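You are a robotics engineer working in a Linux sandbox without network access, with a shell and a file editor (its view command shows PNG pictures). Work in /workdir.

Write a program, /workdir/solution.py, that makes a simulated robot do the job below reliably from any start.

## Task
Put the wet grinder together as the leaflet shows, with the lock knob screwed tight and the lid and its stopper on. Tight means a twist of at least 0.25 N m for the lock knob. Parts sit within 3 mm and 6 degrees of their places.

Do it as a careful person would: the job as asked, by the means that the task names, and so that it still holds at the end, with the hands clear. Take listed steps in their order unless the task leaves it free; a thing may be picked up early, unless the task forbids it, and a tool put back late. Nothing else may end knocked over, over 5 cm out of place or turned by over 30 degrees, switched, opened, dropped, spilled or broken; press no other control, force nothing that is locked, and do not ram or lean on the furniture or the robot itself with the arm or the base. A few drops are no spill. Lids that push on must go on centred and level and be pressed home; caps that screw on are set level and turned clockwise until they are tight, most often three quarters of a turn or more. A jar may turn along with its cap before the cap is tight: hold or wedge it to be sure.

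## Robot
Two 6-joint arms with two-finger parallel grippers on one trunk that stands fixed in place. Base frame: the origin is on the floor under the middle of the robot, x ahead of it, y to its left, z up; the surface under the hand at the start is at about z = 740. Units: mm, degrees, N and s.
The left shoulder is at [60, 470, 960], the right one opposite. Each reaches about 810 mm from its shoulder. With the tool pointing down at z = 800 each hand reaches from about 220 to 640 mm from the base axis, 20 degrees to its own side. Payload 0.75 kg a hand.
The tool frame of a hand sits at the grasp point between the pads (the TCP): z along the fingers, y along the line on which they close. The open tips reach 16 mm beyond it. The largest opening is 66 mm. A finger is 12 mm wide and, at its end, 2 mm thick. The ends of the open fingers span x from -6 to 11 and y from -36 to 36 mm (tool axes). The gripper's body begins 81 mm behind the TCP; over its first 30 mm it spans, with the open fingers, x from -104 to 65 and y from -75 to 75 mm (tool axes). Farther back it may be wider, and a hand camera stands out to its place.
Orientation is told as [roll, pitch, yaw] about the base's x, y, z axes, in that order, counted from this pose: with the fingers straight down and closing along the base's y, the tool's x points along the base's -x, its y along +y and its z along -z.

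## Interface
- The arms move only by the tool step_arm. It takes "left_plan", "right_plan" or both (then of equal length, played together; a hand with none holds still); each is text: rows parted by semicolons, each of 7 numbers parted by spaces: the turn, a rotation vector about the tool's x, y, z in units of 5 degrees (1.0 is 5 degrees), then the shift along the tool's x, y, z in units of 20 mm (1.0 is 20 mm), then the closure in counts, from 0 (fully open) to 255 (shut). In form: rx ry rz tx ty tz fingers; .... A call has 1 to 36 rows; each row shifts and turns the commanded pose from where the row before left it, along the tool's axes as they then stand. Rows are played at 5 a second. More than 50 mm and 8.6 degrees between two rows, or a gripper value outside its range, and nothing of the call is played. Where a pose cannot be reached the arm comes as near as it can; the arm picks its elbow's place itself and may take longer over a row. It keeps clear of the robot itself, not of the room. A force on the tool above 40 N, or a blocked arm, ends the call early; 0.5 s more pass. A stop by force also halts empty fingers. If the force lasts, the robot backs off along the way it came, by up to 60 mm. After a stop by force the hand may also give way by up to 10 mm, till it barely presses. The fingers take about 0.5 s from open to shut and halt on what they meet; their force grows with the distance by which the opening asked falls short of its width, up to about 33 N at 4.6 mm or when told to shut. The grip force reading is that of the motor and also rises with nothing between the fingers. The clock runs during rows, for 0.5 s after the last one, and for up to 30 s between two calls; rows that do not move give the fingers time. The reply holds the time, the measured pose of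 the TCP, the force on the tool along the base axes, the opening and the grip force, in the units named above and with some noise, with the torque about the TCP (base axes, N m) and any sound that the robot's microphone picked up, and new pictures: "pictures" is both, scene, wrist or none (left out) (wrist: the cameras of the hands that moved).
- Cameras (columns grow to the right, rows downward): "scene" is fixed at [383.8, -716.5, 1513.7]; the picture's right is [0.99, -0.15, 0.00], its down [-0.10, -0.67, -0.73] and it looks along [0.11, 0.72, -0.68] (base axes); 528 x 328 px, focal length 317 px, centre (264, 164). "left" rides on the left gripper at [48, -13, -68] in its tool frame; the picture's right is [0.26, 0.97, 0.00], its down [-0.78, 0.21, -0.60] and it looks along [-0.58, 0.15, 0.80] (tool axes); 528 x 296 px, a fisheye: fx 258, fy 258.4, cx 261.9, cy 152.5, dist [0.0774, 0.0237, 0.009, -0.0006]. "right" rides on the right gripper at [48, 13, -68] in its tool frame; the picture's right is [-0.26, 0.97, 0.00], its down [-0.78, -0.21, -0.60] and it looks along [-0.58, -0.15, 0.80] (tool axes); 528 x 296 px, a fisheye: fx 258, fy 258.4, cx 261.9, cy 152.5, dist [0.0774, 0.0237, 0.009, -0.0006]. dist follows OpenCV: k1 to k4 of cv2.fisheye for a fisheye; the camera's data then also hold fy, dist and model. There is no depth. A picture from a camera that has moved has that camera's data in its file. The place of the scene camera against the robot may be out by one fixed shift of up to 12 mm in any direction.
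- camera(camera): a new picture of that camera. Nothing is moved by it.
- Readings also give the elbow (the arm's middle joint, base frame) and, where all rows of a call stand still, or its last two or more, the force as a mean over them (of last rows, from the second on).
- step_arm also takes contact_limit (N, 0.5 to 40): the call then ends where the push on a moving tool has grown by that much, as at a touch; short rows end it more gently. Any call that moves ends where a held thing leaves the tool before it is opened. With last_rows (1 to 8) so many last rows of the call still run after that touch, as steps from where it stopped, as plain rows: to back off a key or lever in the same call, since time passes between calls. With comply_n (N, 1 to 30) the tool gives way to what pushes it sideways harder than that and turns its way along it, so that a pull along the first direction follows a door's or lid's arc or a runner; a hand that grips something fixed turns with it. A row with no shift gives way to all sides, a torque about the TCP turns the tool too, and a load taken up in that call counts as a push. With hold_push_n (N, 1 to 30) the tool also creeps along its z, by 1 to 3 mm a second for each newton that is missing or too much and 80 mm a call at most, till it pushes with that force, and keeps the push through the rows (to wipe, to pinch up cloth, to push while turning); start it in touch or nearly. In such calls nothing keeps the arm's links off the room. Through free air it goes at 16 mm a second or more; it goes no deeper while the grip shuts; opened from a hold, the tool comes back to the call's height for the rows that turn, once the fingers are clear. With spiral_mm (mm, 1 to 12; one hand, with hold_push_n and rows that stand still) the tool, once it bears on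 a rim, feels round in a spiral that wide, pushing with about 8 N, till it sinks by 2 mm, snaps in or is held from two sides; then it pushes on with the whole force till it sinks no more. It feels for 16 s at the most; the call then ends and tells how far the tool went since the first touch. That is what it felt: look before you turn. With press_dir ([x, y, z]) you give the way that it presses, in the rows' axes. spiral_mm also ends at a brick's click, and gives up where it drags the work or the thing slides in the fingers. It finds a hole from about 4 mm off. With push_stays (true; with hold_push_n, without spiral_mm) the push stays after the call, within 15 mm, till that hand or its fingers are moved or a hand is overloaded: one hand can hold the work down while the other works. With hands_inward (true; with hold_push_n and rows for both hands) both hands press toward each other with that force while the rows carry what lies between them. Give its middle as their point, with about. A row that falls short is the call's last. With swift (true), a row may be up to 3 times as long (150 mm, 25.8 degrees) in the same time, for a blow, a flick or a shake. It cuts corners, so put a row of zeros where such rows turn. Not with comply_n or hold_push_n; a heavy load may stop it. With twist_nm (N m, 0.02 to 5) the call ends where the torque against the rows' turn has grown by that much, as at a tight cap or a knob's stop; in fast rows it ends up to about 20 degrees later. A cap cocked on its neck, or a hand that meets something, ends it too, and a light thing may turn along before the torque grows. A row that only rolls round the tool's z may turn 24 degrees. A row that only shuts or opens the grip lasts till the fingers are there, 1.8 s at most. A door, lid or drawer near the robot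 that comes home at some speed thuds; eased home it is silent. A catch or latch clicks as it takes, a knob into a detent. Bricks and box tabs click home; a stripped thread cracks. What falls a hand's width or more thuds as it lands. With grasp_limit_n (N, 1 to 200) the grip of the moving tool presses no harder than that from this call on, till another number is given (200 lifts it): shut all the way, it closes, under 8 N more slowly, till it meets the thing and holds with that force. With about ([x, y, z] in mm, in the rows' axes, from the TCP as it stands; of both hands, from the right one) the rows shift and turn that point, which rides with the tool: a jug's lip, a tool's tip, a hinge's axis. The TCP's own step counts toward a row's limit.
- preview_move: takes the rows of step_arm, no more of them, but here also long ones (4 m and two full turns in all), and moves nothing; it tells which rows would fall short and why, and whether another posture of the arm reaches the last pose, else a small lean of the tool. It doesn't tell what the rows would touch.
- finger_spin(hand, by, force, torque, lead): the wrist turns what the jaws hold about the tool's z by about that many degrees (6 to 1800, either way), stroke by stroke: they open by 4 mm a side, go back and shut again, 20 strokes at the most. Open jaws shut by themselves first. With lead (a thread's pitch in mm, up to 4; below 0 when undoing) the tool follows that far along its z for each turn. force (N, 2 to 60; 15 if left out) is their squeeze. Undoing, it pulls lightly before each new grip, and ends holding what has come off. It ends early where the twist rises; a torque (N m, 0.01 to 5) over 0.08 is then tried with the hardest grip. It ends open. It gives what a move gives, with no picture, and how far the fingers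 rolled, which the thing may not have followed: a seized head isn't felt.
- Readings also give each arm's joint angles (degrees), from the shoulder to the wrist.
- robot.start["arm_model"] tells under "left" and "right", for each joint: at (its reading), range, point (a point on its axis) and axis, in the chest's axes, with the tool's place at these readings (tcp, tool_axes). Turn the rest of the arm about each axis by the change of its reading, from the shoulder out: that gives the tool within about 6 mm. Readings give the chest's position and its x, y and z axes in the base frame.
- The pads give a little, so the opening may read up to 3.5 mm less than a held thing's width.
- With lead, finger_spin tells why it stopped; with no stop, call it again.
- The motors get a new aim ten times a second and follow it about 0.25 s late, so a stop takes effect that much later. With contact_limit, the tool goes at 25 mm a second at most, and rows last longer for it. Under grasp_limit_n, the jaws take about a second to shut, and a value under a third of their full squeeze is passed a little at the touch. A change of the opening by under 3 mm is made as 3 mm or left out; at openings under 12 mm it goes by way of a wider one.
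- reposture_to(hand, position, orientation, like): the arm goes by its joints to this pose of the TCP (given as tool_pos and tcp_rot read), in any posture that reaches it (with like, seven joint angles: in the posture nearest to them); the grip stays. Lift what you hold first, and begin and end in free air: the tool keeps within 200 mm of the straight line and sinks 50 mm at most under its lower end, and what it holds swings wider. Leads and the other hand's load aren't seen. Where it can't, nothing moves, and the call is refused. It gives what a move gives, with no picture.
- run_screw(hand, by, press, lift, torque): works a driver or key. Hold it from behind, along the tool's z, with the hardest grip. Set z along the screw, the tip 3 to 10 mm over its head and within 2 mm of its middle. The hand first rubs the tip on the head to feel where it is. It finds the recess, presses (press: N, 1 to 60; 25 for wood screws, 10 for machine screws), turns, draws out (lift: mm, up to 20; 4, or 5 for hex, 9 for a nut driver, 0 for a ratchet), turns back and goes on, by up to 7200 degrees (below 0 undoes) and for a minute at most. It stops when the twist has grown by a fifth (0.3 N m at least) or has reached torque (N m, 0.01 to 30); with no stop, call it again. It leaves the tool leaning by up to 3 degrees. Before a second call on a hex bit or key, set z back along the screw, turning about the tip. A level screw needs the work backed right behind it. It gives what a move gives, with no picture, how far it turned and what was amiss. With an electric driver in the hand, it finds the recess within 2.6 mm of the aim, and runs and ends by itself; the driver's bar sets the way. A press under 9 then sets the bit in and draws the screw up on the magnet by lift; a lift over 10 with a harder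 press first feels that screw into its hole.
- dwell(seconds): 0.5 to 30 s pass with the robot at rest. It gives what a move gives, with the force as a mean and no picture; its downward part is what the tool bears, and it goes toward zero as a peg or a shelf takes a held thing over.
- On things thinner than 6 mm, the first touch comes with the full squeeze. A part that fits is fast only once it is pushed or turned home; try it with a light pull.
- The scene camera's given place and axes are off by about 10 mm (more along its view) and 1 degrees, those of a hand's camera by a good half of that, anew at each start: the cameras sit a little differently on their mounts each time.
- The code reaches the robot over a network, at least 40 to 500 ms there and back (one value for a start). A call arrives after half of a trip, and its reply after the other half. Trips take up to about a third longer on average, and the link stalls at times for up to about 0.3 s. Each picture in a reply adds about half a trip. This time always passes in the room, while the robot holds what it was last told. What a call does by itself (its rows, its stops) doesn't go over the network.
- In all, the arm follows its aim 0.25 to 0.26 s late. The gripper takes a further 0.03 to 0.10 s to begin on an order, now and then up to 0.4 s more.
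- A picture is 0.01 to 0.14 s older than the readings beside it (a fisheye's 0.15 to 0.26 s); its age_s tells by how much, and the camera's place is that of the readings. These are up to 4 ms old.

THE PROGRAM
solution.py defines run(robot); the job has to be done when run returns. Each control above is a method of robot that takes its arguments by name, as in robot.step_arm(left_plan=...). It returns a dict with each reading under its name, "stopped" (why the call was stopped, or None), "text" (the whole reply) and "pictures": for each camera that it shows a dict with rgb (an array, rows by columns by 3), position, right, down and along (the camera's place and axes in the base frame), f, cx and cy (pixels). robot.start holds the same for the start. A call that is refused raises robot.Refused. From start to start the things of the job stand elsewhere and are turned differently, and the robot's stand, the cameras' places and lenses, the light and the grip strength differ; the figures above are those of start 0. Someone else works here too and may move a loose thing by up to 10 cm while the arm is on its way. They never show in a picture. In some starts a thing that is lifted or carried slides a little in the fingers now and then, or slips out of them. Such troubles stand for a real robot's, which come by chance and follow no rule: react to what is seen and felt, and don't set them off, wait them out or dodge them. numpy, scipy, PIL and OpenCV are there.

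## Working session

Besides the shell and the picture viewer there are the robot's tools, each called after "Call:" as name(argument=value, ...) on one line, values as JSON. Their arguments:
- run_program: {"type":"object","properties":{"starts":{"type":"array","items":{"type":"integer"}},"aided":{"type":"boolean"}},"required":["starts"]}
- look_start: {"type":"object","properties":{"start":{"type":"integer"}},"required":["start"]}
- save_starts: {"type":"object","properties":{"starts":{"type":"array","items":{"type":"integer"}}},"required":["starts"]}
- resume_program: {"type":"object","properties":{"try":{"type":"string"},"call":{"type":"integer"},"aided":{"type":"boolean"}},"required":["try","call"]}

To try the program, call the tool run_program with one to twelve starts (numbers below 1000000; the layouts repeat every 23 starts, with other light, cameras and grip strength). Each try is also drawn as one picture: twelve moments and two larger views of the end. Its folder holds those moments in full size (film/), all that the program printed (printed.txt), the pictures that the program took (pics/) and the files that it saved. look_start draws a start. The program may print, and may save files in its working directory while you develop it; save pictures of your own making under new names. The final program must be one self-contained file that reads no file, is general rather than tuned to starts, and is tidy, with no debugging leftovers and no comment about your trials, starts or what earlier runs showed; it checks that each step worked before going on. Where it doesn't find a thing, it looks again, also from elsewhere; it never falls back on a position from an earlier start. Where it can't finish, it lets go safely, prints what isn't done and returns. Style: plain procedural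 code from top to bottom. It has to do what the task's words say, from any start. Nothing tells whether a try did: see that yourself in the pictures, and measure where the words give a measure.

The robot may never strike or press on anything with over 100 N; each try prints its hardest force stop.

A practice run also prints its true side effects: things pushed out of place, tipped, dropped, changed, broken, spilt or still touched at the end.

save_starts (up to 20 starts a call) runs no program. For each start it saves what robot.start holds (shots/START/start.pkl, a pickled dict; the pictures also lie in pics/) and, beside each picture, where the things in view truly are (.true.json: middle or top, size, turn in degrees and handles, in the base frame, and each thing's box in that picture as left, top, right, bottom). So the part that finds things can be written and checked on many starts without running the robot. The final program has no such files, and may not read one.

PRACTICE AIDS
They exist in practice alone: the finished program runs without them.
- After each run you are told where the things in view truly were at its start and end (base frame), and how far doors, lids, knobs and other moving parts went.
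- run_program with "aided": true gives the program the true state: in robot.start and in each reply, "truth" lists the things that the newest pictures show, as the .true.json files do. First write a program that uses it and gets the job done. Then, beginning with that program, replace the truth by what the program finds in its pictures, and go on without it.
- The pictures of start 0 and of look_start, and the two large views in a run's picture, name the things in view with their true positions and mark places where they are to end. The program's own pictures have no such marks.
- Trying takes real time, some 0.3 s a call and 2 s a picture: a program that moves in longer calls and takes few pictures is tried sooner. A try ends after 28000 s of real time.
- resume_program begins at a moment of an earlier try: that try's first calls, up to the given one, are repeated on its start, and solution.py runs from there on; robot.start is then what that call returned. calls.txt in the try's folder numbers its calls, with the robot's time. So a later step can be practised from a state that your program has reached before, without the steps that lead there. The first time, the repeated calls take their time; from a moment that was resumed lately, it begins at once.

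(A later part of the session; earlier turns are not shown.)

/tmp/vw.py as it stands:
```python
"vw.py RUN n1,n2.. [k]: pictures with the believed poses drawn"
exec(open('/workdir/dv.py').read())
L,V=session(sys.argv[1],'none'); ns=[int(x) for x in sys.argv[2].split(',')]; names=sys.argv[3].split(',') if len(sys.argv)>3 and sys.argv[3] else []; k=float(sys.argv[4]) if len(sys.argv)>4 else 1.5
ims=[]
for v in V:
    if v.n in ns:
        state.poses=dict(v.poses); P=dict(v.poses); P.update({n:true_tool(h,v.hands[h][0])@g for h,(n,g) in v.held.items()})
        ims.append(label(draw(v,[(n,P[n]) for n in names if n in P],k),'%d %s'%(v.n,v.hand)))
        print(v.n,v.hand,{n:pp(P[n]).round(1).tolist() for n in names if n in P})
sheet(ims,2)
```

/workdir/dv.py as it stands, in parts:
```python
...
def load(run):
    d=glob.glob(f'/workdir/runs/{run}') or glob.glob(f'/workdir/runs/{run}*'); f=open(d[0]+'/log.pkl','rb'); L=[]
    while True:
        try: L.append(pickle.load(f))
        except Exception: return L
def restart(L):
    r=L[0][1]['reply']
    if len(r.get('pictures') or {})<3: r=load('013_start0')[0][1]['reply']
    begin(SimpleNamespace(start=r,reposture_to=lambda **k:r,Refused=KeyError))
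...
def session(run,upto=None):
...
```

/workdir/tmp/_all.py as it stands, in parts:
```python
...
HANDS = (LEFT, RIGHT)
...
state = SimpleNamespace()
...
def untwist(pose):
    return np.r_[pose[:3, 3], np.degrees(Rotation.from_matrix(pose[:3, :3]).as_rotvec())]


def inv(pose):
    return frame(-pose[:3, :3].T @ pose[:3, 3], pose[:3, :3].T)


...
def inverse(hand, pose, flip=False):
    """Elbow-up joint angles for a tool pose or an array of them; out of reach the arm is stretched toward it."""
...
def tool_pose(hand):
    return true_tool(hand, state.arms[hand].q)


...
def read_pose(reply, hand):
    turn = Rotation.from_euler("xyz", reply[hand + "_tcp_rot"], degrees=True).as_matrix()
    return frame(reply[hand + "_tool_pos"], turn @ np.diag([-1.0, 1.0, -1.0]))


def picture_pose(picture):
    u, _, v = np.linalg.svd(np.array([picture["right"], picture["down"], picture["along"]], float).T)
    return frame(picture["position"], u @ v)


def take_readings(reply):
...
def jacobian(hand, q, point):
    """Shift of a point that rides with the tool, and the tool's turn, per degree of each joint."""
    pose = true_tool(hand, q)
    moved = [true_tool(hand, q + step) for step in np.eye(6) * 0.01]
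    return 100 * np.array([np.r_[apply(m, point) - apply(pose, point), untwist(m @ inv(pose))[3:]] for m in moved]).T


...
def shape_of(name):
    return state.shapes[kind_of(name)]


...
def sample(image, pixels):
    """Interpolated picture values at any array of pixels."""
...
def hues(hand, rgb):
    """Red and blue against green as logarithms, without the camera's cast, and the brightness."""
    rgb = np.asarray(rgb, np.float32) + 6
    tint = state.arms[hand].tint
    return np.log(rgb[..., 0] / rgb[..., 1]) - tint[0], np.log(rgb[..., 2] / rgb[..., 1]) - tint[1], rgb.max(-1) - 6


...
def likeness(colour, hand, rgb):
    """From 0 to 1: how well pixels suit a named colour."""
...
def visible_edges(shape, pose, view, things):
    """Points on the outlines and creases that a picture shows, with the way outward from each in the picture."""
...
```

```bash
cd /workdir; cat > /tmp/tau.py <<'E'
exec(open('/workdir/dv.py').read())
run,h,a,b=sys.argv[1],sys.argv[2],int(sys.argv[3]),int(sys.argv[4])
L,V=session(run,'none'); prev=None; tp=0
for n,k in L:
    if 'left_tool_pos' in k['reply']:
        take_readings(k['reply']); A=state.arms[h]; t=k['reply']['t']
        if a<=k.get('n',0)<=b and (h+'_plan' in k['args'] or k['args'].get('hand')==h):
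            J=jacobian(h,A.q,(0,0,0)); tau=-(J[:3].T@A.force*57.3/1000+J[3:].T@A.torque)
            print(k['n'],n if n!='step_arm' else 'r%d'%(k['args'][h+'_plan'].count(';')+1),'dt %.2f'%(t-tp),'z %.1f'%tool_pose(h)[2,3],'dA',((k['aims'][h]-prev[1]) if prev else A.q).round(1)[[1,2,4]],'dq',((A.q-prev[0]) if prev else A.q).round(1)[[1,2,4]],'lag',(k['aims'][h]-A.q).round(2)[[1,2,4]],'tau',tau.round(2)[[1,2,4]],'F',A.force.round(0))
            prev=A.q.copy(),k['aims'][h]
        tp=t
E
OMP_NUM_THREADS=1 python3 /tmp/tau.py 026_start3 left 940 972 | sed 's/  */ /g'; OMP_NUM_THREADS=1 python3 /tmp/tau.py 026_start3 left 864 882 | sed 's/  */ /g'
```

```text
940 r1 dt 2.00 z 1015.5 dA [29.6 57.4 81. ] dq [29.6 57.4 81. ] lag [-2.3 0.2 -0.58] tau [0.31 3.63 3.17] F [ 13. -10. 2.]
941 r1 dt 1.00 z 1016.0 dA [ 1.9 -1.3 0. ] dq [-0. 0.1 -0.8] lag [-0.33 -1.17 0.27] tau [ 0.42 -0.75 -0.98] F [-4. 3. 0.]
942 r1 dt 0.90 z 1013.7 dA [-1.9 1.5 0. ] dq [-0. 0.4 0.2] lag [-2.14 -0.03 0.08] tau [0.8 3.7 3.1] F [12. -9. 3.]
943 r1 dt 0.90 z 1014.0 dA [-0.1 0.1 0. ] dq [-0. -0. 0.4] lag [-2.18 0.07 -0.27] tau [-0.15 2.42 2.42] F [ 9. -7. 1.]
944 r1 dt 0.90 z 1014.1 dA [ 0. 0. -0.1] dq [ 0. -0.1 0.1] lag [-2.2 0.13 -0.49] tau [0.01 2.17 2.05] F [ 8. -6. 1.]
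945 r1 dt 1.00 z 1014.3 dA [ 0. 0. -0.2] dq [-0.1 0.1 -0.2] lag [-2.12 0.01 -0.46] tau [-0.97 0.69 1.13] F [ 5. -4. -1.]
946 r1 dt 0.90 z 1014.4 dA [ 1.7 -1.1 0. ] dq [ 0. -0. -0.1] lag [-0.48 -1.08 -0.31] tau [-1.92 -3.83 -2.64] F [-10. 8. -5.]
947 r1 dt 0.90 z 1012.8 dA [0.1 0. 0. ] dq [ 0.3 -0.2 -0. ] lag [-0.62 -0.89 -0.26] tau [-2.01 -4.35 -3.02] F [-11. 9. -5.]
948 r1 dt 0.90 z 1012.9 dA [0. 0.8 0. ] dq [ 0.1 -0.1 -0.1] lag [-0.69 -0.01 -0.21] tau [1.45 1.41 0.5 ] F [ 2. -1. 3.]
949 r1 dt 1.00 z 1011.1 dA [-1.3 0.3 0. ] dq [ 0. 0.2 -0.2] lag [-2.07 0.09 -0.05] tau [0.26 2.67 2.42] F [ 9. -8. 2.]
950 r1 dt 0.90 z 1008.7 dA [0. 0.2 0. ] dq [-0.1 0.5 -0.2] lag [-1.99 -0.21 0.19] tau [0.65 3.38 2.78] F [ 10. -10. 3.]
951 r1 dt 0.90 z 1007.9 dA [ 0. 0.3 -0.5] dq [-0. 0.3 -0.3] lag [-1.95 -0.23 -0.1 ] tau [0.72 3.69 2.99] F [12. -9. 3.]
952 r1 dt 0.90 z 1006.4 dA [1.5 0.1 0. ] dq [-0.1 0.4 -0.4] lag [-0.42 -0.57 0.35] tau [1.52 1.54 0.6 ] F [ 2. -2. 3.]
953 r1 dt 1.10 z 1003.9 dA [0. 0.4 0. ] dq [ 0.2 -0. 0.2] lag [-0.64 -0.2 0.11] tau [1.72 1.81 0.77] F [ 2. -2. 4.]
954 r1 dt 0.90 z 1000.6 dA [-1.7 1.1 -1.6] dq [-0.3 1.2 -1.5] lag [-2.02 -0.24 -0.06] tau [0.89 3.83 2.99] F [ 12. -10. 3.]
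955 r1 dt 0.90 z 998.6 dA [-0.2 1.1 -1. ] dq [-0.1 0.6 -0.6] lag [-2.15 0.25 -0.51] tau [0.08 3.3 2.88] F [12. -9. 2.]
956 r1 dt 0.90 z 995.5 dA [-0.2 0.9 -0.7] dq [-0.1 0.8 -0.8] lag [-2.26 0.31 -0.38] tau [0.77 3.68 2.88] F [12. -9. 3.]
957 r1 dt 1.00 z 993.2 dA [-0.2 0.8 -0.6] dq [-0.6 1.4 -1.1] lag [-1.85 -0.36 0.12] tau [0.24 3.17 2.61] F [11. -9. 2.]
958 r1 dt 0.90 z 992.3 dA [ 0. 0.7 -1. ] dq [-0. 0.3 -0.5] lag [-1.81 0.08 -0.32] tau [0.97 3.36 2.44] F [10. -8. 3.]
959 r1 dt 0.90 z 989.7 dA [ 0. 0.5 -0.4] dq [ 0. 0.4 -0.4] lag [-1.84 0.17 -0.34] tau [0.33 2.98 2.4 ] F [10. -8. 2.]
960 r1 dt 0.90 z 987.4 dA [ 0. 0.5 -0.4] dq [-0. 0.5 -0.4] lag [-1.8 0.17 -0.37] tau [0.34 2.93 2.33] F [10. -7. 2.]
961 r1 dt 1.00 z 985.3 dA [ 0. 0.5 -0.5] dq [ 0. 0.3 -0.4] lag [-1.84 0.35 -0.49] tau [1.07 3.18 2.2 ] F [ 8. -8. 3.]
962 r1 dt 0.90 z 981.1 dA [ 0. 0.5 -0.5] dq [-0.1 0.9 -0.8] lag [-1.79 -0.03 -0.22] tau [0.5 3.13 2.41] F [10. -8. 2.]
963 r1 dt 0.90 z 978.6 dA [ 0. 0.6 -0.8] dq [ 0. 0.4 -0.5] lag [-1.84 0.17 -0.47] tau [0.61 2.62 1.91] F [ 8. -6. 2.]
964 r1 dt 0.90 z 976.9 dA [ 0. 0.5 -0.6] dq [-0.1 0.5 -0.6] lag [-1.72 0.15 -0.51] tau [0.41 2.55 1.93] F [ 8. -6. 1.]
965 r1 dt 0.90 z 972.3 dA [ 1.4 0.3 -0.4] dq [ 0. 0.8 -1. ] lag [-0.4 -0.44 0.18] tau [1.48 1.58 0.61] F [ 2. -2. 3.]
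966 r1 dt 1.00 z 969.1 dA [0.3 0. 0. ] dq [ 0.2 0.3 -0. ] lag [-0.29 -0.7 0.23] tau [ 1. 0.26 -0.19] F [-1. 2. 2.]
967 r1 dt 0.90 z 965.9 dA [ 0.3 0. -0.5] dq [ 0.5 -0.2 -0.1] lag [-0.47 -0.49 -0.16] tau [ 0.94 0.48 -0.11] F [-0. -0. 2.]
968 r1 dt 0.90 z 960.2 dA [ 0. 1. -0.6] dq [ 0.3 0.6 -0.6] lag [-0.76 -0.02 -0.12] tau [ 0.98 0.36 -0.07] F [-1. 1. 2.]
969 r1 dt 0.90 z 959.9 dA [ 0. 0.6 -0.7] dq [ 0.1 0. -0.4] lag [-0.82 0.55 -0.51] tau [3.68 3.63 1.37] F [ 4. -4. 7.]
970 r3 dt 1.50 z 960.1 dA [-0.3 -1.3 0.5] dq [ 0. -0.1 0.2] lag [-1.15 -0.67 -0.2 ] tau [-0.66 -0.18 0.09] F [ 1. -1. -1.]
971 r3 dt 1.50 z 960.3 dA [0. 0. 0.] dq [-0.1 0.1 -0.3] lag [-1.1 -0.76 0.11] tau [0.21 1.06 0.73] F [ 4. -2. 1.]
972 reposture_to dt 0.90 z 960.3 dA [-0.1 0. -0.1] dq [0. 0. 0.] lag [-1.15 -0.73 -0. ] tau [-0.05 -0. -0.02] F [0. 0. 0.]
864 r1 dt 0.90 z 1011.8 dA [30.8 56.7 81.9] dq [30.8 56.7 81.9] lag [-2.3 0.27 -0.5 ] tau [0.92 3.82 3.14] F [ 12. -10. 3.]
865 r1 dt 0.90 z 1011.7 dA [-0.3 0.6 -0.6] dq [-0.7 1.3 -1.1] lag [-1.93 -0.36 0.06] tau [0.65 3.61 3.03] F [ 12. -10. 3.]
866 r1 dt 1.00 z 1010.9 dA [0. 0. 0.] dq [-0.1 0.2 0.2] lag [-1.83 -0.53 -0.13] tau [-1.44 -0.19 0.64] F [ 1. -3. -3.]
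867 r1 dt 0.90 z 1011.6 dA [-0.3 0.8 -0.8] dq [ 0. -0.1 -0.3] lag [-2.14 0.29 -0.64] tau [0.15 2.84 2.52] F [10. -9. 2.]
868 r1 dt 0.90 z 1009.6 dA [ 0. 0.2 -0.3] dq [-0.1 0.6 -0.6] lag [-2.03 -0.05 -0.31] tau [1.08 3.98 3.16] F [ 12. -10. 4.]
869 r1 dt 0.90 z 1006.6 dA [1.7 0. 0. ] dq [-0. 0.7 -0.8] lag [-0.28 -0.71 0.44] tau [2.18 1.97 0.63] F [ 2. -2. 5.]
870 r1 dt 0.90 z 1002.8 dA [ 0. 0.9 -0.8] dq [0.4 0. 0.1] lag [-0.67 0.16 -0.45] tau [1.62 1.33 0.33] F [ 1. -1. 3.]
871 r1 dt 1.00 z 998.8 dA [-1.5 0.5 -0.4] dq [-0.1 1. -0.9] lag [-2.05 -0.36 0.1 ] tau [0.67 3.45 2.75] F [11. -9. 3.]
872 r1 dt 0.90 z 995.5 dA [-0.4 1.7 -1.7] dq [-0.1 0.8 -0.8] lag [-2.3 0.52 -0.79] tau [0.98 3.79 2.89] F [ 11. -10. 3.]
873 r1 dt 0.90 z 993.5 dA [-0.3 1.1 -1. ] dq [-0.5 1.4 -1.3] lag [-2.08 0.14 -0.47] tau [0.97 3.62 2.69] F [ 10. -10. 3.]
874 r1 dt 0.90 z 990.7 dA [-0.2 0.9 -0.8] dq [-0.1 0.7 -0.6] lag [-2.18 0.35 -0.69] tau [0.41 3.39 2.78] F [ 11. -10. 2.]
875 r1 dt 1.00 z 987.9 dA [ 0. 0.5 -0.6] dq [-0.3 1.1 -1.1] lag [-1.91 -0.19 -0.13] tau [0.86 3.75 2.82] F [ 10. -11. 3.]
876 r1 dt 0.90 z 986.9 dA [ 0. 0.8 -0.7] dq [-0.1 0.4 -0.5] lag [-1.77 0.15 -0.42] tau [1.85 3.7 2.25] F [ 8. -8. 4.]
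877 r1 dt 1.10 z 986.4 dA [ 0. 0.5 -0.5] dq [ 0. 0.1 -0. ] lag [-1.8 0.58 -0.89] tau [1.63 3.18 1.91] F [ 7. -7. 4.]
```

```bash
cd /workdir; cat > /tmp/fz.py <<'E'
exec(open('/workdir/dv.py').read())
import collections
for run in sys.argv[1:]:
    L,V=session(run,'none'); prev={}; held={}; D=collections.OrderedDict()
    for n,k in L:
        if k.get('state'): held={h:v[0] for h,v in k['state']['held'].items()}
        if 'left_tool_pos' in k['reply']:
            take_readings(k['reply'])
            for h in HANDS:
                A=state.arms[h]; z=tool_pose(h)[2,3]
                if n=='step_arm' and h+'_plan' in k['args'] and ';' not in k['args'][h+'_plan'] and h in prev and z<prev[h]-1.2:
                    D.setdefault((h,held.get(h,'-') if A.grip is not None else ''),[]).append(A.force[2])
                prev[h]=z
    print(run)
    for key,v in D.items():
        v=np.array(v); print('  ',key,len(v),np.percentile(v,[5,25,50,75,95,100]).round(1))
E
OMP_NUM_THREADS=1 python3 /tmp/fz.py 026_start3 026_start4 026_start1 026_start2 | sed 's/  */ /g'
```

```text
026_start3
 ('left', '-') 38 [1.2 2. 2.7 3.2 4.4 5.2]
 ('left', 'drum') 48 [-11.2 -9.9 -9.4 -9. -8.2 -8.1]
 ('right', '-') 40 [1.6 2.5 2.9 3.2 4.1 4.9]
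 ('right', 'holder') 2 [0.9 1. 1.2 1.3 1.4 1.4]
 ('left', 'holder') 43 [-0.1 1.3 2.5 3.2 4.4 4.6]
 ('left', 'roller 1') 58 [-5.5 -3.1 -1.8 -1. -0.2 0.3]
 ('left', 'roller 2') 29 [-3.7 -2. -1.4 -0.8 0.1 0.4]
 ('left', 'wiper 1') 25 [ 1.4 2.2 2.6 3.2 3.6 10.4]
 ('left', 'wiper 2') 65 [-2. 1.5 2.6 3.3 4.6 8.7]
 ('right', 'plate') 3 [1. 1.2 1.4 2.6 3.6 3.8]
 ('left', 'plate') 19 [-0.7 2.2 2.6 3.4 3.7 3.8]
 ('right', 'ring') 4 [2. 2. 2.6 3.4 4.2 4.4]
 ('left', 'ring') 18 [0.1 2.2 3. 3.4 4.1 4.3]
 ('right', 'knob') 5 [1.3 1.5 1.7 3.1 3.4 3.5]
 ('left', 'knob') 14 [-2.1 0.7 2.4 3.6 4.2 4.4]
 ('left', 'lid') 26 [1.4 2.8 3.8 4.8 6. 6.2]
 ('right', 'stopper') 4 [1.1 1.5 1.8 2.3 2.9 3.1]
 ('left', 'stopper') 14 [-0.4 2.3 3.8 4.2 5.3 5.5]
026_start4
 ('left', '-') 18 [2.1 2.4 2.8 3.5 4.1 4.5]
 ('left', 'drum') 75 [-11.5 -10. -9.5 -9.1 -8.3 -7.5]
 ('right', '-') 32 [1.7 2.5 2.8 3.5 4.5 5.1]
 ('right', 'holder') 3 [0.9 1.2 1.6 2.3 2.9 3. ]
 ('left', 'holder') 41 [0.4 1.4 2.3 3.3 4.1 4.2]
 ('left', 'roller 1') 18 [-5.2 -3.5 -2.5 -1.5 -0.6 -0.3]
 ('left', 'roller 2') 17 [-2.9 -1.8 -1.4 -1.2 -0.4 0.7]
 ('left', 'wiper 1') 25 [-1.1 1.2 1.9 2.7 4. 6.1]
 ('left', 'wiper 2') 23 [-0. 1.3 2.1 2.7 3.3 3.3]
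 ('right', 'plate') 4 [1.9 2.3 2.6 2.7 2.9 3. ]
 ('left', 'plate') 23 [-0.4 1.5 2.3 2.8 3.3 4.3]
 ('right', 'ring') 4 [2.5 3.1 3.5 4. 4.9 5.1]
 ('left', 'ring') 15 [0. 1.8 2.7 3. 3.4 3.6]
026_start1
 ('left', '-') 6 [-0.2 2. 2.8 3.2 4.2 4.5]
 ('left', 'drum') 25 [-11.3 -10.1 -9.6 -9.3 -9. -8.6]
026_start2
 ('left', '-') 5 [2.7 3.3 3.5 3.5 3.8 3.9]
 ('left', 'drum') 26 [-14.2 -10.3 -9.5 -8.9 -8.4 -7.8]
```

```bash
cd /workdir; grep -E "^   \[(750|763|861|896|939|974)\]" runs/026_start3/printed.txt | cut -c1-150; OMP_NUM_THREADS=1 python3 /tmp/vw.py 026_start3 759,762,763,857,860,861 'wiper 2,holder' 1.5 | cut -c1-200
```

```text
   [763] fit wiper 2 in measure_grasp by rrl: 0.32 d [-1.3 -0.  -1.5  0.1 -3.  -0.1]
   [763] fit wiper 2 in misplacement by r: 0.45 d [ 0.2  0.1  0.9  0.  -0.   0. ]
   [763] fit holder in misplacement by r: 0.36 d [ 0.8 -0.8  0.3  0.   0.   0. ]
   [763] fit wiper 2 in misplacement by r: 0.04 d [-0.9  1.6  0.3  0.   0.   0. ]
   [763] fit holder in misplacement by r: 0.37 d [ 1.  -1.   0.4  0.  -0.   0. ]
   [763] fit wiper 2 in misplacement by l: 0.47 d [ 0.2  1.6  0.3 -0.  -0.   0. ]
   [763] fit holder in misplacement by l: 0.01 d [-0.  0.  0.  0.  0.  0.]
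   [861] fit wiper 2 in measure_grasp by rrl: 0.31 d [-0.9 -2.6 -2.5  3.2 -2.8  1.4]
   [861] fit wiper 2 in misplacement by r: 0.28 d [ 0.9  0.6  1.2  0.   0.  -0. ]
   [861] fit holder in misplacement by r: 0.39 d [ 0.8  0.3  0.3  0.  -0.   0. ]
   [861] fit wiper 2 in misplacement by r: 0.41 d [ 0.6  1.6  2.5  0.   0.  -0. ]
   [861] fit holder in misplacement by r: 0.35 d [ 0.6 -0.6  0.2 -0.  -0.   0. ]
   [861] fit wiper 2 in misplacement by l: 0.40 d [ 0.3  1.8 -0.  -0.  -0.  -0. ]
   [861] fit holder in misplacement by l: 0.00 d [0. 0. 0. 0. 0. 0.]
   [896] fit wiper 2 in measure_grasp by rrl: 0.68 d [ 1.5 -2.8  2.6  4.1  3.7  1.6]
   [896] fit wiper 2 in misplacement by r: 0.66 d [ 1.   0.6 -0.5  0.   0.  -0. ]
   [896] fit holder in misplacement by r: 0.35 d [ 0.6 -0.5  0.5  0.  -0.   0. ]
   [896] fit wiper 2 in misplacement by r: 0.65 d [ 0.1  0.4 -0.  -0.   0.  -0. ]
   [896] fit holder in misplacement by r: 0.37 d [ 1.  -0.9  0.4 -0.  -0.   0. ]
   [896] fit wiper 2 in misplacement by l: 0.76 d [-0.3  1.7  0.6  0.  -0.   0. ]
   [896] fit holder in misplacement by l: 0.00 d [0. 0. 0. 0. 0. 0.]
   [939] fit wiper 2 in measure_grasp by rrl: 0.57 d [-0.1  0.1 -0.1  0.1 -0.2 -0.1]
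   [939] fit wiper 2 in misplacement by r: 0.45 d [ 0.5  0.4  0.6  0.  -0.  -0. ]
   [939] fit holder in misplacement by r: 0.41 d [-0.2 -0.3  0.7  0.  -0.   0. ]
   [939] fit wiper 2 in misplacement by r: 0.55 d [ 0.4  0.3 -0.1  0.   0.  -0. ]
   [939] fit holder in misplacement by r: 0.39 d [-0.1 -1.   0.2  0.  -0.   0. ]
   [939] fit wiper 2 in misplacement by l: 0.76 d [-0.1  1.6  0.1  0.  -0.   0. ]
   [939] fit holder in misplacement by l: 0.08 d [-0.9 -0.1  0.2  0.   0.   0. ]
   [974] fit wiper 2 in put_on by l: 0.64 d [ 1.4  1.  -1.5  0.   0.2  0.2]
759 right {'wiper 2': [470.6, 154.5, 953.8, -2.7, 1.2], 'holder': [453.0, 156.7, 906.6, 87.4, 0.2]}
762 right {'wiper 2': [470.3, 154.8, 952.9, -2.7, 1.3], 'holder': [453.0, 156.7, 906.6, 87.4, 0.2]}
763 left {'wiper 2': [470.6, 156.5, 952.7, -2.7, 1.3], 'holder': [453.0, 156.7, 906.6, 87.4, 0.2]}
857 right {'wiper 2': [471.0, 156.0, 955.8, -2.3, 1.3], 'holder': [453.0, 156.7, 906.6, 87.4, 0.2]}
860 right {'wiper 2': [470.7, 156.4, 954.8, -2.3, 1.4], 'holder': [453.0, 156.7, 906.6, 87.4, 0.2]}
861 left {'wiper 2': [471.0, 158.2, 954.4, -2.3, 1.4], 'holder': [453.0, 156.7, 906.6, 87.4, 0.2]}
```

```bash
cd /workdir; cat > /tmp/mt.py <<'E'
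exec(open('/workdir/dv.py').read())
L=load(sys.argv[1]); restart(L); i=0
for n,k in L[1:]:
    r=k['reply']
    for h,p in (r.get('pictures') or {}).items():
        if h=='left':
            take_readings(r); A=state.arms[h]; T=read_pose(r,h); C=picture_pose(p)@inv(A.mount); i+=1
            if i%int(sys.argv[2])==0 or k['n'] in (763,861): print(k['n'],A.q.round(0),'base d',(C-T)[:3,3].round(1),'tool d',untwist(inv(T)@C).round(1))
E
OMP_NUM_THREADS=1 python3 /tmp/mt.py 026_start3 4 | sed 's/  */ /g'
```

```text
10 [ 10. 3. 101. -15. 62. -24.] base d [-0.4 0. -0.7] tool d [ 0.4 -0.5 0.5 0. 0. -0.1]
18 [ 13. -12. 108. 20. 70. 75.] base d [1. 0.1 0.5] tool d [-0.3 -1. -0.3 0.1 0. 0. ]
26 [ 46. 4. 82. 0. 91. -20.] base d [-0.9 0.1 -0.1] tool d [ 0.5 -0.7 0.1 -0.1 0.1 -0.1]
55 [40. 17. 90. -8. 44. 18.] base d [-0.1 -0.3 0.1] tool d [-0.1 -0.4 -0. -0.1 0. -0. ]
90 [ 0. 6. 136. -27. 27. 65.] base d [ 0.4 0. -0.1] tool d [-0.3 -0.3 0.2 0.1 -0. 0. ]
209 [64. 44. 63. -4. 66. 37.] base d [-0.5 -0.4 0. ] tool d [ 0.2 -0.6 -0. 0. -0. -0.1]
256 [65. 41. 68. -4. 64. 38.] base d [-0.3 -0. 0.1] tool d [ 0.3 -0.2 -0.1 -0.1 -0. -0. ]
358 [ 48. 18. 72. 38. 73. 112.] base d [0.8 0.1 0. ] tool d [-0.2 -0.7 -0.3 0.1 0. 0.1]
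457 [ 48. 29. 59. -12. 80. 47.] base d [ 0.2 -0.3 0.2] tool d [-0.2 -0.3 -0.1 -0. 0. -0. ]
547 [ 65. 12. 92. 14. 17. -14.] base d [-0.9 0.4 0. ] tool d [ 0.3 -0.7 -0.6 -0.1 0. 0. ]
631 [30. 25. 61. 3. 96. 29.] base d [-0.1 0. -0.3] tool d [ 0.1 0. 0.3 0. -0. -0.1]
682 [41. 24. 64. 2. 94. 39.] base d [ 0. -0.2 0.1] tool d [-0. -0.2 -0.1 0.1 -0. -0.1]
748 [ 53. 17. 68. 37. 65. 126.] base d [1.1 0.5 0. ] tool d [-0.4 -0.9 -0.5 0.1 0.1 0. ]
763 [ 40. 36. 46. -13. 92. -145.] base d [0.1 1.6 0. ] tool d [ 0. -1.6 0.2 0.1 0.1 -0. ]
861 [ 41. 33. 51. -15. 88. -144.] base d [ 0.2 1.8 -0.1] tool d [-0. -1.8 0.4 0.1 0.1 -0.1]
939 [ 38. 30. 57. -8. 82. -143.] base d [-0.1 1.6 -0.3] tool d [-0.2 -1.6 0.3 0.1 0.2 -0. ]
1023 [ 69. 44. 71. -20. 60. 79.] base d [ 0. -0.2 -0.3] tool d [ 0.1 -0.2 0.3 0.1 0. -0. ]
1105 [66. 44. 78. -9. 55. 72.] base d [ 0.4 -0.3 -0.3] tool d [-0.4 -0.3 0.4 0. -0. -0.1]
1189 [66. 43. 71. 2. 67. 6.] base d [-0.9 0.3 -0.1] tool d [ 0.7 -0.6 0.1 -0. 0.1 0. ]
1248 [ 38. 32. 48. 3. 101. 150.] base d [ 1. 0.9 -0.3] tool d [-0.5 -1.2 0.3 0.1 0.1 -0. ]
1288 [ 38. 30. 52. 1. 98. 149.] base d [ 0.8 1.3 -0.4] tool d [-0.9 -1.3 0.4 0.1 0.1 -0.1]
1325 [ 38. 31. 53. 2. 97. 150.] base d [0.9 1.2 0. ] tool d [-0.8 -1.3 -0.1 0.1 0. -0.1]
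1352 [ 7. 39. 66. -1. 56. 8.] base d [ 0.3 -0.6 0.1] tool d [-0.3 -0.6 0. 0. -0. -0.1]
1456 [63. 48. 68. 0. 45. 5.] base d [-1.2 0.2 0. ] tool d [ 0.8 -1. -0.3 -0. 0. -0. ]
```

```bash
cd /workdir; cat > /tmp/mt.py <<'E'
exec(open('/workdir/dv.py').read())
for run in sys.argv[1:]:
  L=load(run); restart(L)
  for h in HANDS:
    A=[];B=[];D=[];R=[];Q=[]
    for n,k in L[1:]:
        r=k['reply']; p=(r.get('pictures') or {}).get(h)
        if p:
            T=read_pose(r,h); C=picture_pose(p); A.append(np.c_[T[:3,:3],np.eye(3)]); B.append((C-T)[:3,3]); R.append(untwist(inv(T)@C)[3:])
            ja=np.array(r[h+'_joint angles']); q=inverse(h,T); Q.append(ja); D.append(q); last=p
    x=np.linalg.lstsq(np.concatenate(A),np.concatenate(B),rcond=None)[0]; res=np.concatenate(A)@x-np.concatenate(B)
    print(run,h,'m',x[:3],'b',x[3:],'res',res.std().round(2),'rot sd',np.std(R,0))
  print(np.array(Q)[[3,7]],np.array(D)[[3,7]],last['position'],last['right'])
E
OMP_NUM_THREADS=1 python3 /tmp/mt.py 026_start3 026_start4 026_start1 | sed 's/  */ /g'
```

```text
026_start3 left m [ 47.55 -12.57 -67.78] b [-0.07 0.71 0.18] res 0.16 rot sd [0.07 0.05 0.04]
026_start3 right m [ 47.54 12.6 -67.78] b [ 0.99 1.61 -0.7 ] res 0.16 rot sd [0.05 0.06 0.03]
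[[ 12.7 6. 0. 106. -16.2 55.1 -21.5]
 [ 17.4 -7.2 0. 115. 22. 59.1 70.8]] [[ 12.69 5.98 106.07 -16.17 55.04 -21.43]
 [ 17.44 -7.19 114.95 21.9 59.02 70.88]] [ 283.5 89.7 1070. ] [-0.37 0.91 0.18]
026_start4 left m [ 47.55 -12.62 -67.88] b [0.47 0.72 0.14] res 0.14 rot sd [0.05 0.04 0.03]
026_start4 right m [ 47.52 12.57 -67.84] b [ 2.05 0.81 -0.87] res 0.14 rot sd [0.04 0.04 0.03]
[[ 12.6 5.9 0. 105.8 -16.1 55.4 -21.7]
 [ 17.4 -7.2 0. 115.1 21.8 59. 71. ]] [[ 12.56 5.95 105.83 -16.06 55.25 -21.77]
 [ 17.41 -7.2 115.08 21.83 58.9 71.13]] [ 604.7 -382.8 839.2] [0.26 0.96 0.01]
026_start1 left m [ 47.51 -12.66 -67.75] b [ 0.4 -0.36 0.18] res 0.15 rot sd [0.06 0.06 0.04]
026_start1 right m [ 47.47 12.57 -67.95] b [ 0.21 -1.47 -0.68] res 0.16 rot sd [0.06 0.06 0.04]
[[ 12.5 6.5 0. 105.3 -15.7 55.4 -22. ]
 [ 17.4 -7.4 0. 115. 21.8 59.3 71.1]] [[ 12.55 6.54 105.28 -15.73 55.31 -21.96]
 [ 17.46 -7.4 115.02 21.72 59.23 71.31]] [ 242.1 36.3 1051.8] [-0.2 0.77 0.61]
```

```bash
cd /workdir; sed -n '/ring on/,$p' runs/026_start4/printed.txt | head -24 | cut -c1-150; OMP_NUM_THREADS=1 python3 /tmp/vw.py 026_start4 923,925,952,954 'knob' 1.5 | cut -c1-200; cat src/35_calibration.py
```

```text
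== ring on: call 917 t 1215 cpu 74
   [923] fit knob in confirm by r: 0.30 d [ 0.4  0.2  0.2 -0.  -0.   0.1]
   [925] fit knob in confirm by r: 0.17 d [-0.3  0.1  0.1 -0.   0.  -0.2]
Trouble: the knob is not where it was.
== trouble 925: call 925 t 1229 cpu 75
   [946] search knob [ 661.2 -403.3  740.    -2.2    0. ] 0.42
   [952] fit knob in confirm by r: 0.35 d [-0.2  0.3 -0.  -0.  -0.  -0.4]
   [954] fit knob in confirm by r: 0.17 d [ 0.1 -0.1  0.  -0.   0.  -0.3]
Trouble: the knob is not where it was.
== trouble 954: call 954 t 1279 cpu 80
   [975] search knob [ 661.3 -403.2  739.7   -2.5    0. ] 0.45
   [981] fit knob in confirm by r: 0.33 d [-0.2 -0.   0.1 -0.  -0.  -0.1]
   [983] fit knob in confirm by r: 0.19 d [-0.3 -0.1  0.1 -0.   0.  -0.2]
Trouble: the knob is not where it was.
== trouble 983: call 983 t 1330 cpu 85
   [1004] search knob [ 661.3 -403.2  740.    -2.7    0. ] 0.47
   [1010] fit knob in confirm by r: 0.31 d [-0.2  0.2  0.  -0.  -0.   0. ]
   [1012] fit knob in confirm by r: 0.18 d [-0.1  0.2 -0.   0.   0.  -0. ]
Trouble: the knob is not where it was.
== trouble 1012: call 1012 t 1376 cpu 86
   [1033] search knob [ 661.4 -403.3  740.    -2.6    0. ] 0.46
   [1039] fit knob in confirm by r: 0.32 d [-0.4  0.1  0.1 -0.  -0.   0.3]
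   [1041] fit knob in confirm by r: 0.18 d [-0.1  0.   0.1 -0.   0.  -0.2]
Trouble: the knob is not where it was.
923 right {'knob': [661.0, -403.4, 739.4, -2.5, 0.0]}
925 right {'knob': [661.4, -403.1, 739.7, -2.4, 0.0]}
952 right {'knob': [661.2, -403.3, 740.0, -2.2, 0.0]}
954 right {'knob': [661.0, -403.0, 740.0, -2.5, 0.0]}
# ---------------------------------------------------------------- self-calibration

ERROR_SIZES = np.array([1.5, 1.5, 1.5, 2, 2, 3, 4, 4, 4, 1, 1, 0.4, 1.5, 1.5, 1.5, 0.4, 0.7, 0.05])


def features(view):
    gray = cv2.cvtColor(view.rgb, cv2.COLOR_RGB2GRAY)
    sift = cv2.SIFT_create(1200, contrastThreshold=0.012, enable_precise_upscale=True)
    keys, words = sift.detectAndCompute(gray, (~finger_mask(view, 12)).astype(np.uint8))
    if len(keys) < 2:
        return np.zeros((0, 3)), np.zeros((0, 128), np.float32)
    return camera_rays(view, np.array([k.pt for k in keys])), np.sqrt(words / (words.sum(1, keepdims=True) + 1e-6))


def closest(origin_a, ray_a, origin_b, ray_b):
    """How far along two rays they pass each other."""
    base, dot = origin_b - origin_a, (ray_a * ray_b).sum(-1)
    a, b = (base * ray_a).sum(-1), (base * ray_b).sum(-1)
    return (a - dot * b) / (1 - dot ** 2 + 1e-9), (dot * a - b) / (1 - dot ** 2 + 1e-9)


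def match_views(views, found, gate):
    """Pairs of rays to one point that agree with the camera poses within gate (radians)."""
    pairs = []
    for i, a in enumerate(views):
        for j, b in enumerate(views[:i]):
            (own_a, words_a), (own_b, words_b) = found[i], found[j]
            if min(len(own_a), len(own_b)) < 8 or angle(a.pose[:3, 2], b.pose[:3, 2]) > 100:
                continue
            ray_a, ray_b = own_a @ a.pose[:3, :3].T, own_b @ b.pose[:3, :3].T
            planes = unit(np.cross(b.pose[:3, 3] - a.pose[:3, 3], ray_a))
            likeness = (words_a @ words_b.T) * (np.abs(planes.astype(np.float32) @ ray_b.T.astype(np.float32)) < gate)
            rows, best = np.arange(len(own_a)), likeness.argmax(1)
            first, mutual = likeness[rows, best], likeness.argmax(0)[best] == rows
            likeness[rows, best] = 0
            far_a, far_b = closest(a.pose[:3, 3], ray_a, b.pose[:3, 3], ray_b[best])
            good = mutual & (first > 0.88) & (1 - first < 0.55 * (1 - likeness.max(1)))
            good &= (np.minimum(far_a, far_b) > 60) & (np.maximum(far_a, far_b) < 1500)
            if good.sum() >= 6:
                pairs += [np.r_[i, j, own_a[k], own_b[best[k]], 0] for k in rows[good][:120]]
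    return np.array(pairs).reshape(-1, 9)


def is_wood(rgb):
    r, g, b = np.moveaxis(np.asarray(rgb, np.float32) + 1, -1, 0)
    return (r > 1.12 * g) & (r < 2.0 * g) & (g > 1.12 * b) & (g > 40)


def match_table(views):
    """Pairs of rays to one spot of the table's grain, found by laying the pictures flat on the table."""
    x, y = np.meshgrid(np.arange(200.0, 950), np.arange(-750.0, 750), indexing="ij")
    plane = np.stack([x, y, np.full_like(x, TABLE)], -1)
    flats = []
    for view in views:
        coarse = project(view, plane[::10, ::10]).astype(np.float32)
        grid = np.stack(np.meshgrid(np.arange(x.shape[1]), np.arange(x.shape[0])), -1).astype(np.float32) / 10
        pixels = cv2.remap(coarse, grid, None, cv2.INTER_LINEAR, borderValue=(-99, -99))
        smooth = cv2.GaussianBlur(view.rgb, (0, 0), 1)
        wood = cv2.erode((is_wood(smooth) & ~finger_mask(view, 6)).astype(np.uint8), np.ones((5, 5), np.uint8))
        usable = cv2.remap(wood, pixels, None, cv2.INTER_NEAREST)
        usable &= cv2.resize((norm(plane[::10, ::10] - view.pose[:3, 3]) < 1.7 * (view.pose[2, 3] - TABLE)).astype(np.uint8), x.shape[::-1])
        gray = np.log(cv2.remap(view.rgb[..., 1].astype(np.float32), pixels, None, cv2.INTER_CUBIC) .clip(0) + 5)
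        grain = cv2.GaussianBlur(gray, (0, 0), 1.5) - cv2.GaussianBlur(gray, (0, 0), 5)
        flats.append((grain.astype(np.float16), cv2.erode(usable, np.ones((45, 45), np.uint8))[::25, ::25] > 0))
    pairs = []
    for i, a in enumerate(views):
        for j, b in enumerate(views[:i]):
            for u, v in 25 * np.argwhere(flats[i][1] & flats[j][1]):
                if min(u, v) < 26 or u > x.shape[0] - 27 or v > x.shape[1] - 27:
                    continue
                score = cv2.matchTemplate(flats[j][0][u - 26:u + 27, v - 26:v + 27].astype(np.float32),
                                          flats[i][0][u - 20:u + 21, v - 20:v + 21].astype(np.float32), cv2.TM_CCOEFF_NORMED)
                m, n = np.unravel_index(score.argmax(), score.shape)
                if score[m, n] < 0.8 or min(m, n) == 0 or max(m, n) == 12:
                    continue
                s = score[m - 1:m + 2, n - 1:n + 2]
                curve = np.array([[s[0, 1] + s[2, 1] - 2 * s[1, 1], (s[2, 2] + s[0, 0] - s[0, 2] - s[2, 0]) / 4],
                                  [0, s[1, 0] + s[1, 2] - 2 * s[1, 1]]])
                curve[1, 0] = curve[0, 1]
                if np.linalg.eigvalsh(curve).max() > -0.002:
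                    continue
                step = np.array([m - 6, n - 6]) - np.linalg.solve(curve, [s[2, 1] - s[0, 1], s[1, 2] - s[1, 0]]) / 2
                pairs.append(np.r_[i, j, unit(apply(inv(a.pose), plane[u, v])), unit(apply(inv(b.pose), plane[u, v] + np.r_[step, 0])), 1])
    return np.array(pairs).reshape(-1, 9)


def pair_misses(poses, pairs):
    """In pixels: how far paired rays miss each other, and for the table's grain how far they meet off the table."""
    a, b = poses[pairs[:, 0].astype(int)], poses[pairs[:, 1].astype(int)]
    ray_a, ray_b = np.einsum("nij,nj->ni", a[:, :3, :3], pairs[:, 2:5]), np.einsum("nij,nj->ni", b[:, :3, :3], pairs[:, 5:8])
    base = unit(b[:, :3, 3] - a[:, :3, 3])
    cross_a, cross_b = np.cross(base, ray_a), np.cross(base, ray_b)
    apart = 260 * (cross_a * ray_b).sum(1) / np.hypot(norm(cross_a), norm(cross_b))
    wood = pairs[:, 8] > 0
    spots = [p[wood, :2, 3] + r[wood, :2] * ((TABLE - p[wood, 2, 3]) / r[wood, 2])[:, None] for p, r in ((a, ray_a), (b, ray_b))]
    return np.r_[apart[~wood], ((spots[0] - spots[1]) * [0.25, 0.5]).ravel()]


def adjust(views, pairs, scales):
    """Fits both arms' errors to the pairs; returns the share of pairs that then agree."""
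    errors = np.concatenate([state.arms[hand].errors for hand in HANDS])
    prior = np.tile(0.5 / ERROR_SIZES, 2) ** 2

    def misses(values):
        return pair_misses(np.array([true_camera(v.hand, v.q, values.reshape(2, -1)[HANDS.index(v.hand)]) for v in views]), pairs)

    for k, scale in enumerate(scales):
        miss = misses(errors)
        if k % 3 == 0:
            slopes = np.array([(misses(errors + step) - miss) / 0.01 for step in np.eye(36) * 0.01]).T
        weighted = slopes.T / (1 + (miss / scale) ** 2) ** 2 / max(1.0, scale) ** 2
        errors -= np.linalg.solve(weighted @ slopes + np.diag(prior), weighted @ miss + prior * errors)
    for hand, values in zip(HANDS, errors.reshape(2, -1)):
        state.arms[hand].errors, state.arms[hand].stand = values, mounting(hand, values)
    for view in views:
        view.pose = true_camera(view.hand, view.q)
    return float((np.abs(miss) < 1).mean())


def calibrate(views):
    found = [features(view) for view in views]
    adjust(views, match_views(views, found, 0.15), np.geomspace(25, 1.5, 12))
    pairs = match_views(views, found, 0.015)
    adjust(views, pairs, np.geomspace(3, 1, 6))
    return adjust(views, np.r_[pairs, match_table(views)], np.geomspace(3, 0.8, 9))


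def find_jaws(views):
    """Measures where the open fingers truly are; they are what stays the same in all of a camera's pictures."""
    for hand in HANDS:
        own = [view for view in views if view.hand == hand]
        blank = SimpleNamespace(**vars(own[0]))
        blank.rgb = np.percentile([view.rgb for view in own], 70, axis=0).astype(np.uint8)
        jaws, share = fit("jaws", np.eye(4), [blank], (1.5, 1.5, 1, 0.2, 0.2, 0.6), hand, pivot=(0, 0, 0))
        if share > 0.45:
            state.arms[hand].jaws = state.arms[hand].jaws @ jaws
```

View /workdir/tmp/a.png

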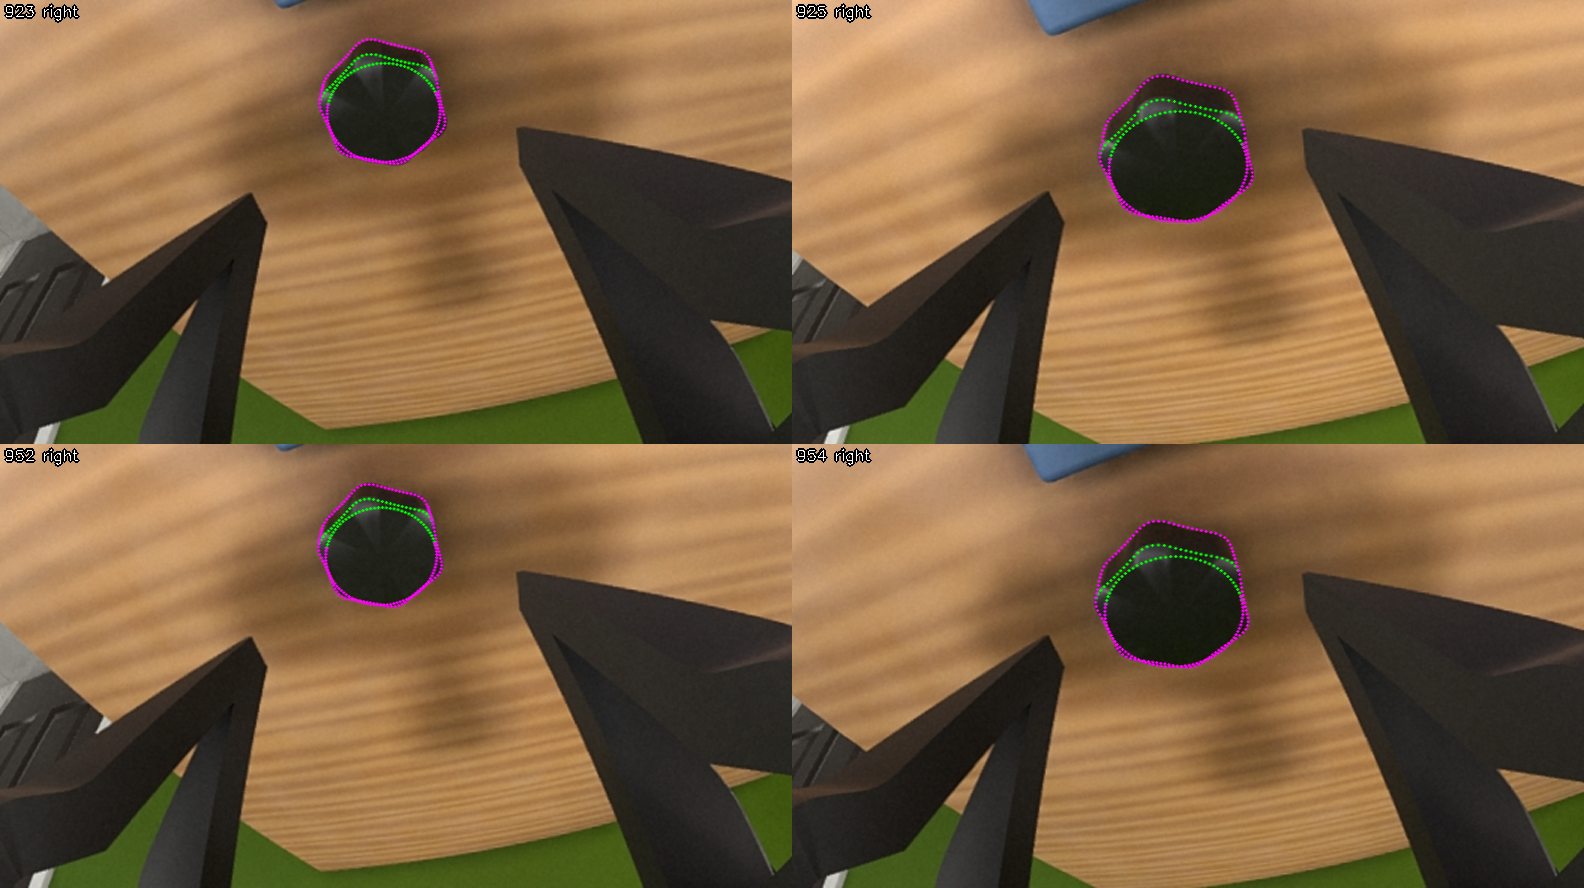

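```bash
cd /workdir; cat > /tmp/k.py <<'E'
exec(open('/workdir/dv.py').read())
L,V=session('026_start4','none'); v=[v for v in V if v.n==925][0]; state.poses=dict(v.poses)
e=visible_edges(shape_of('knob'),v.poses['knob'],v,[])
inner=sample(v.rgb,e.pixels-2*e.across)[e.outline][::8]; print(np.c_[inner,np.array(hues(v.hand,inner)).T,likeness('black',v.hand,inner)])
print(e.outline.mean())
E
OMP_NUM_THREADS=1 python3 /tmp/k.py; cat /tmp/t_find.py; cat /tmp/t_plan.py
```

```text
[[60.   41.   27.    0.39 -0.43 60.    0.  ]
 [45.   32.   24.    0.35 -0.32 45.    0.19]
 [45.   31.   23.    0.37 -0.32 45.    0.02]
 [67.   51.   37.    0.3  -0.36 67.    0.48]
 [66.   48.   34.    0.34 -0.38 66.    0.22]
 [25.   28.   14.   -0.04 -0.61 28.    0.  ]
 [31.   32.   16.    0.02 -0.63 32.    0.  ]
 [42.   33.   16.    0.26 -0.65 42.    0.  ]
 [53.   52.   50.    0.07 -0.12 53.    1.  ]
 [27.   28.   16.    0.02 -0.52 28.    0.06]
 [33.   32.   15.    0.08 -0.67 33.    0.  ]
 [25.   29.   15.   -0.07 -0.59 29.    0.  ]
 [62.   43.   27.    0.38 -0.48 62.    0.  ]
 [71.   56.   41.    0.27 -0.36 71.    0.6 ]
 [26.   31.   12.   -0.09 -0.8  31.    0.  ]
 [29.   27.   10.    0.11 -0.81 29.    0.  ]
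 [23.   26.   14.   -0.05 -0.55 26.    0.  ]
 [39.   38.   36.    0.07 -0.13 39.    1.  ]
 [29.   28.   15.    0.08 -0.56 29.    0.  ]
 [28.   31.   16.   -0.03 -0.6  31.    0.  ]
 [30.   26.    7.    0.17 -0.98 30.    0.  ]
 [31.   31.   20.    0.05 -0.43 31.    0.61]]
0.7037037037037037
exec(open('/workdir/dv.py').read())
TN={'base':'grinder base','drum':'grinder drum','holder':'roller holder','roller':'stone roller','wiper':'batter wiper','plate':'pressure plate','ring':'buffer ring','lid':'grinder lid','stopper':'lid stopper','knob':'lock knob'}
for s in map(int,sys.argv[1:]):
    if glob.glob('runs/012_start%d'%s): V=session('012_start%d'%s)[1][:26]; balance_colours(V); state.poses={}
    else: V=sviews(s)
    T=truth(s); t0=time.time(); o=[]; state.table_edge=table_edge(V)
    for n in THINGS:
        P,q=search(n,V); note(n,turn_to_vents(P,V) if n=='base' else P)
        c=apply(P,shape_of(n).middle); e=''
        tt=T.get(TN.get(kind_of(n)))
        if tt:
            t=min(tt,key=lambda t:norm(np.array(t['centre'])[:2]-c[:2])); d=norm((c-t['centre'])[:2])
            dy=wrap(heading(P[:2,0])-t['yaw']+(180 if kind_of(n)=='roller' else 0),{'base':90,'holder':180,'roller':360,'wiper':360,'knob':60,'board':90}.get(kind_of(n),1))
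            dt=angle(P[:3,2],UP)-t['tilt']*(kind_of(n)!='roller')
            e='%.0f/%.0f/%.0f!'%(d,dy,dt) if d>14 or abs(dy)>3 or abs(dt)>3 else ''
        if e or q<SIGNS[kind_of(n)][4] or n=='base': o.append('%s %.2f %s'%(n[:3],q,e))
    print(s,'%.0fs'%(time.time()-t0),state.table_edge,'|'.join(o),flush=True)
    pickle.dump((state.poses,state.table_edge),open(f'tmp/poses_{s}.pkl','wb'))
exec(open('/workdir/dv.py').read())
def desc(h,T): return 'lean %.0f q %s'%(angle(T[:3,2],-UP),joints_for(h,T).round().astype(int))
names=sys.argv[1].split(',')
for s in map(int,sys.argv[2:]):
    if glob.glob('runs/012_start%d'%s): session('012_start%d'%s)
    else: sviews(s)
    state.poses,state.table_edge=pickle.load(open(f'tmp/poses_{s}.pkl','rb')); P=state.poses
    st=plan_drag(); B=P['base']; d0=norm((B[:3,3]-SHOULDER[LEFT])[:2]); note('base',frame(st)@B); B=P['base']
    print('S',s,'d %.0f->%.0f'%(d0,norm((B[:3,3]-SHOULDER[LEFT])[:2])),end=' ')
    t0=time.time()
    for n in ('drum','holder','roller 1','roller 2','wiper 1','wiper 2','plate','ring','knob','lid','stopper'):
        _,_,clear,_,low=STAGES[kind_of(n)]; low=max(low,0); goals,rise=[raised(g,low) for g in seat_poses(n)],clear+APPROACH-low
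        if kind_of(n) in names or names==['all']:
            if n in('drum','lid'): p=plan_carry(LEFT,n,P[n],goals,rise); t=p and '%.0f'%p.cost
            elif kind_of(n) in('roller','wiper'):
                p=plan_handover(n,handy_grips(RIGHT,n,[P[n]],HOVER,50),goals,rise); t=p and '%.0f=%.0f+%.0f a%.0f'%(p.cost,p.give.cost,p.take.cost,p.apart)
                if p and len(sys.argv)<5: t+='\n      at %s give %s %s take %s %s seat %s\n'%(pp(p.place).round(),p.give.grip.tool[:3,3].round(),desc(RIGHT,p.place@p.give.grip.tool),p.take.grip.tool[:3,3].round(),desc(LEFT,p.place@p.twin@p.take.grip.tool),desc(LEFT,p.take.goal@p.take.grip.tool))
            else: p=plan_relay(n,goals,rise); t=p and '%.0f'%p.total
            print(' ',n[:3],t or 'NONE',end='')
        P[n]=B@SEATS[kind_of(n)][0][n.endswith('2')]
    print(' %.0fs'%(time.time()-t0))
```

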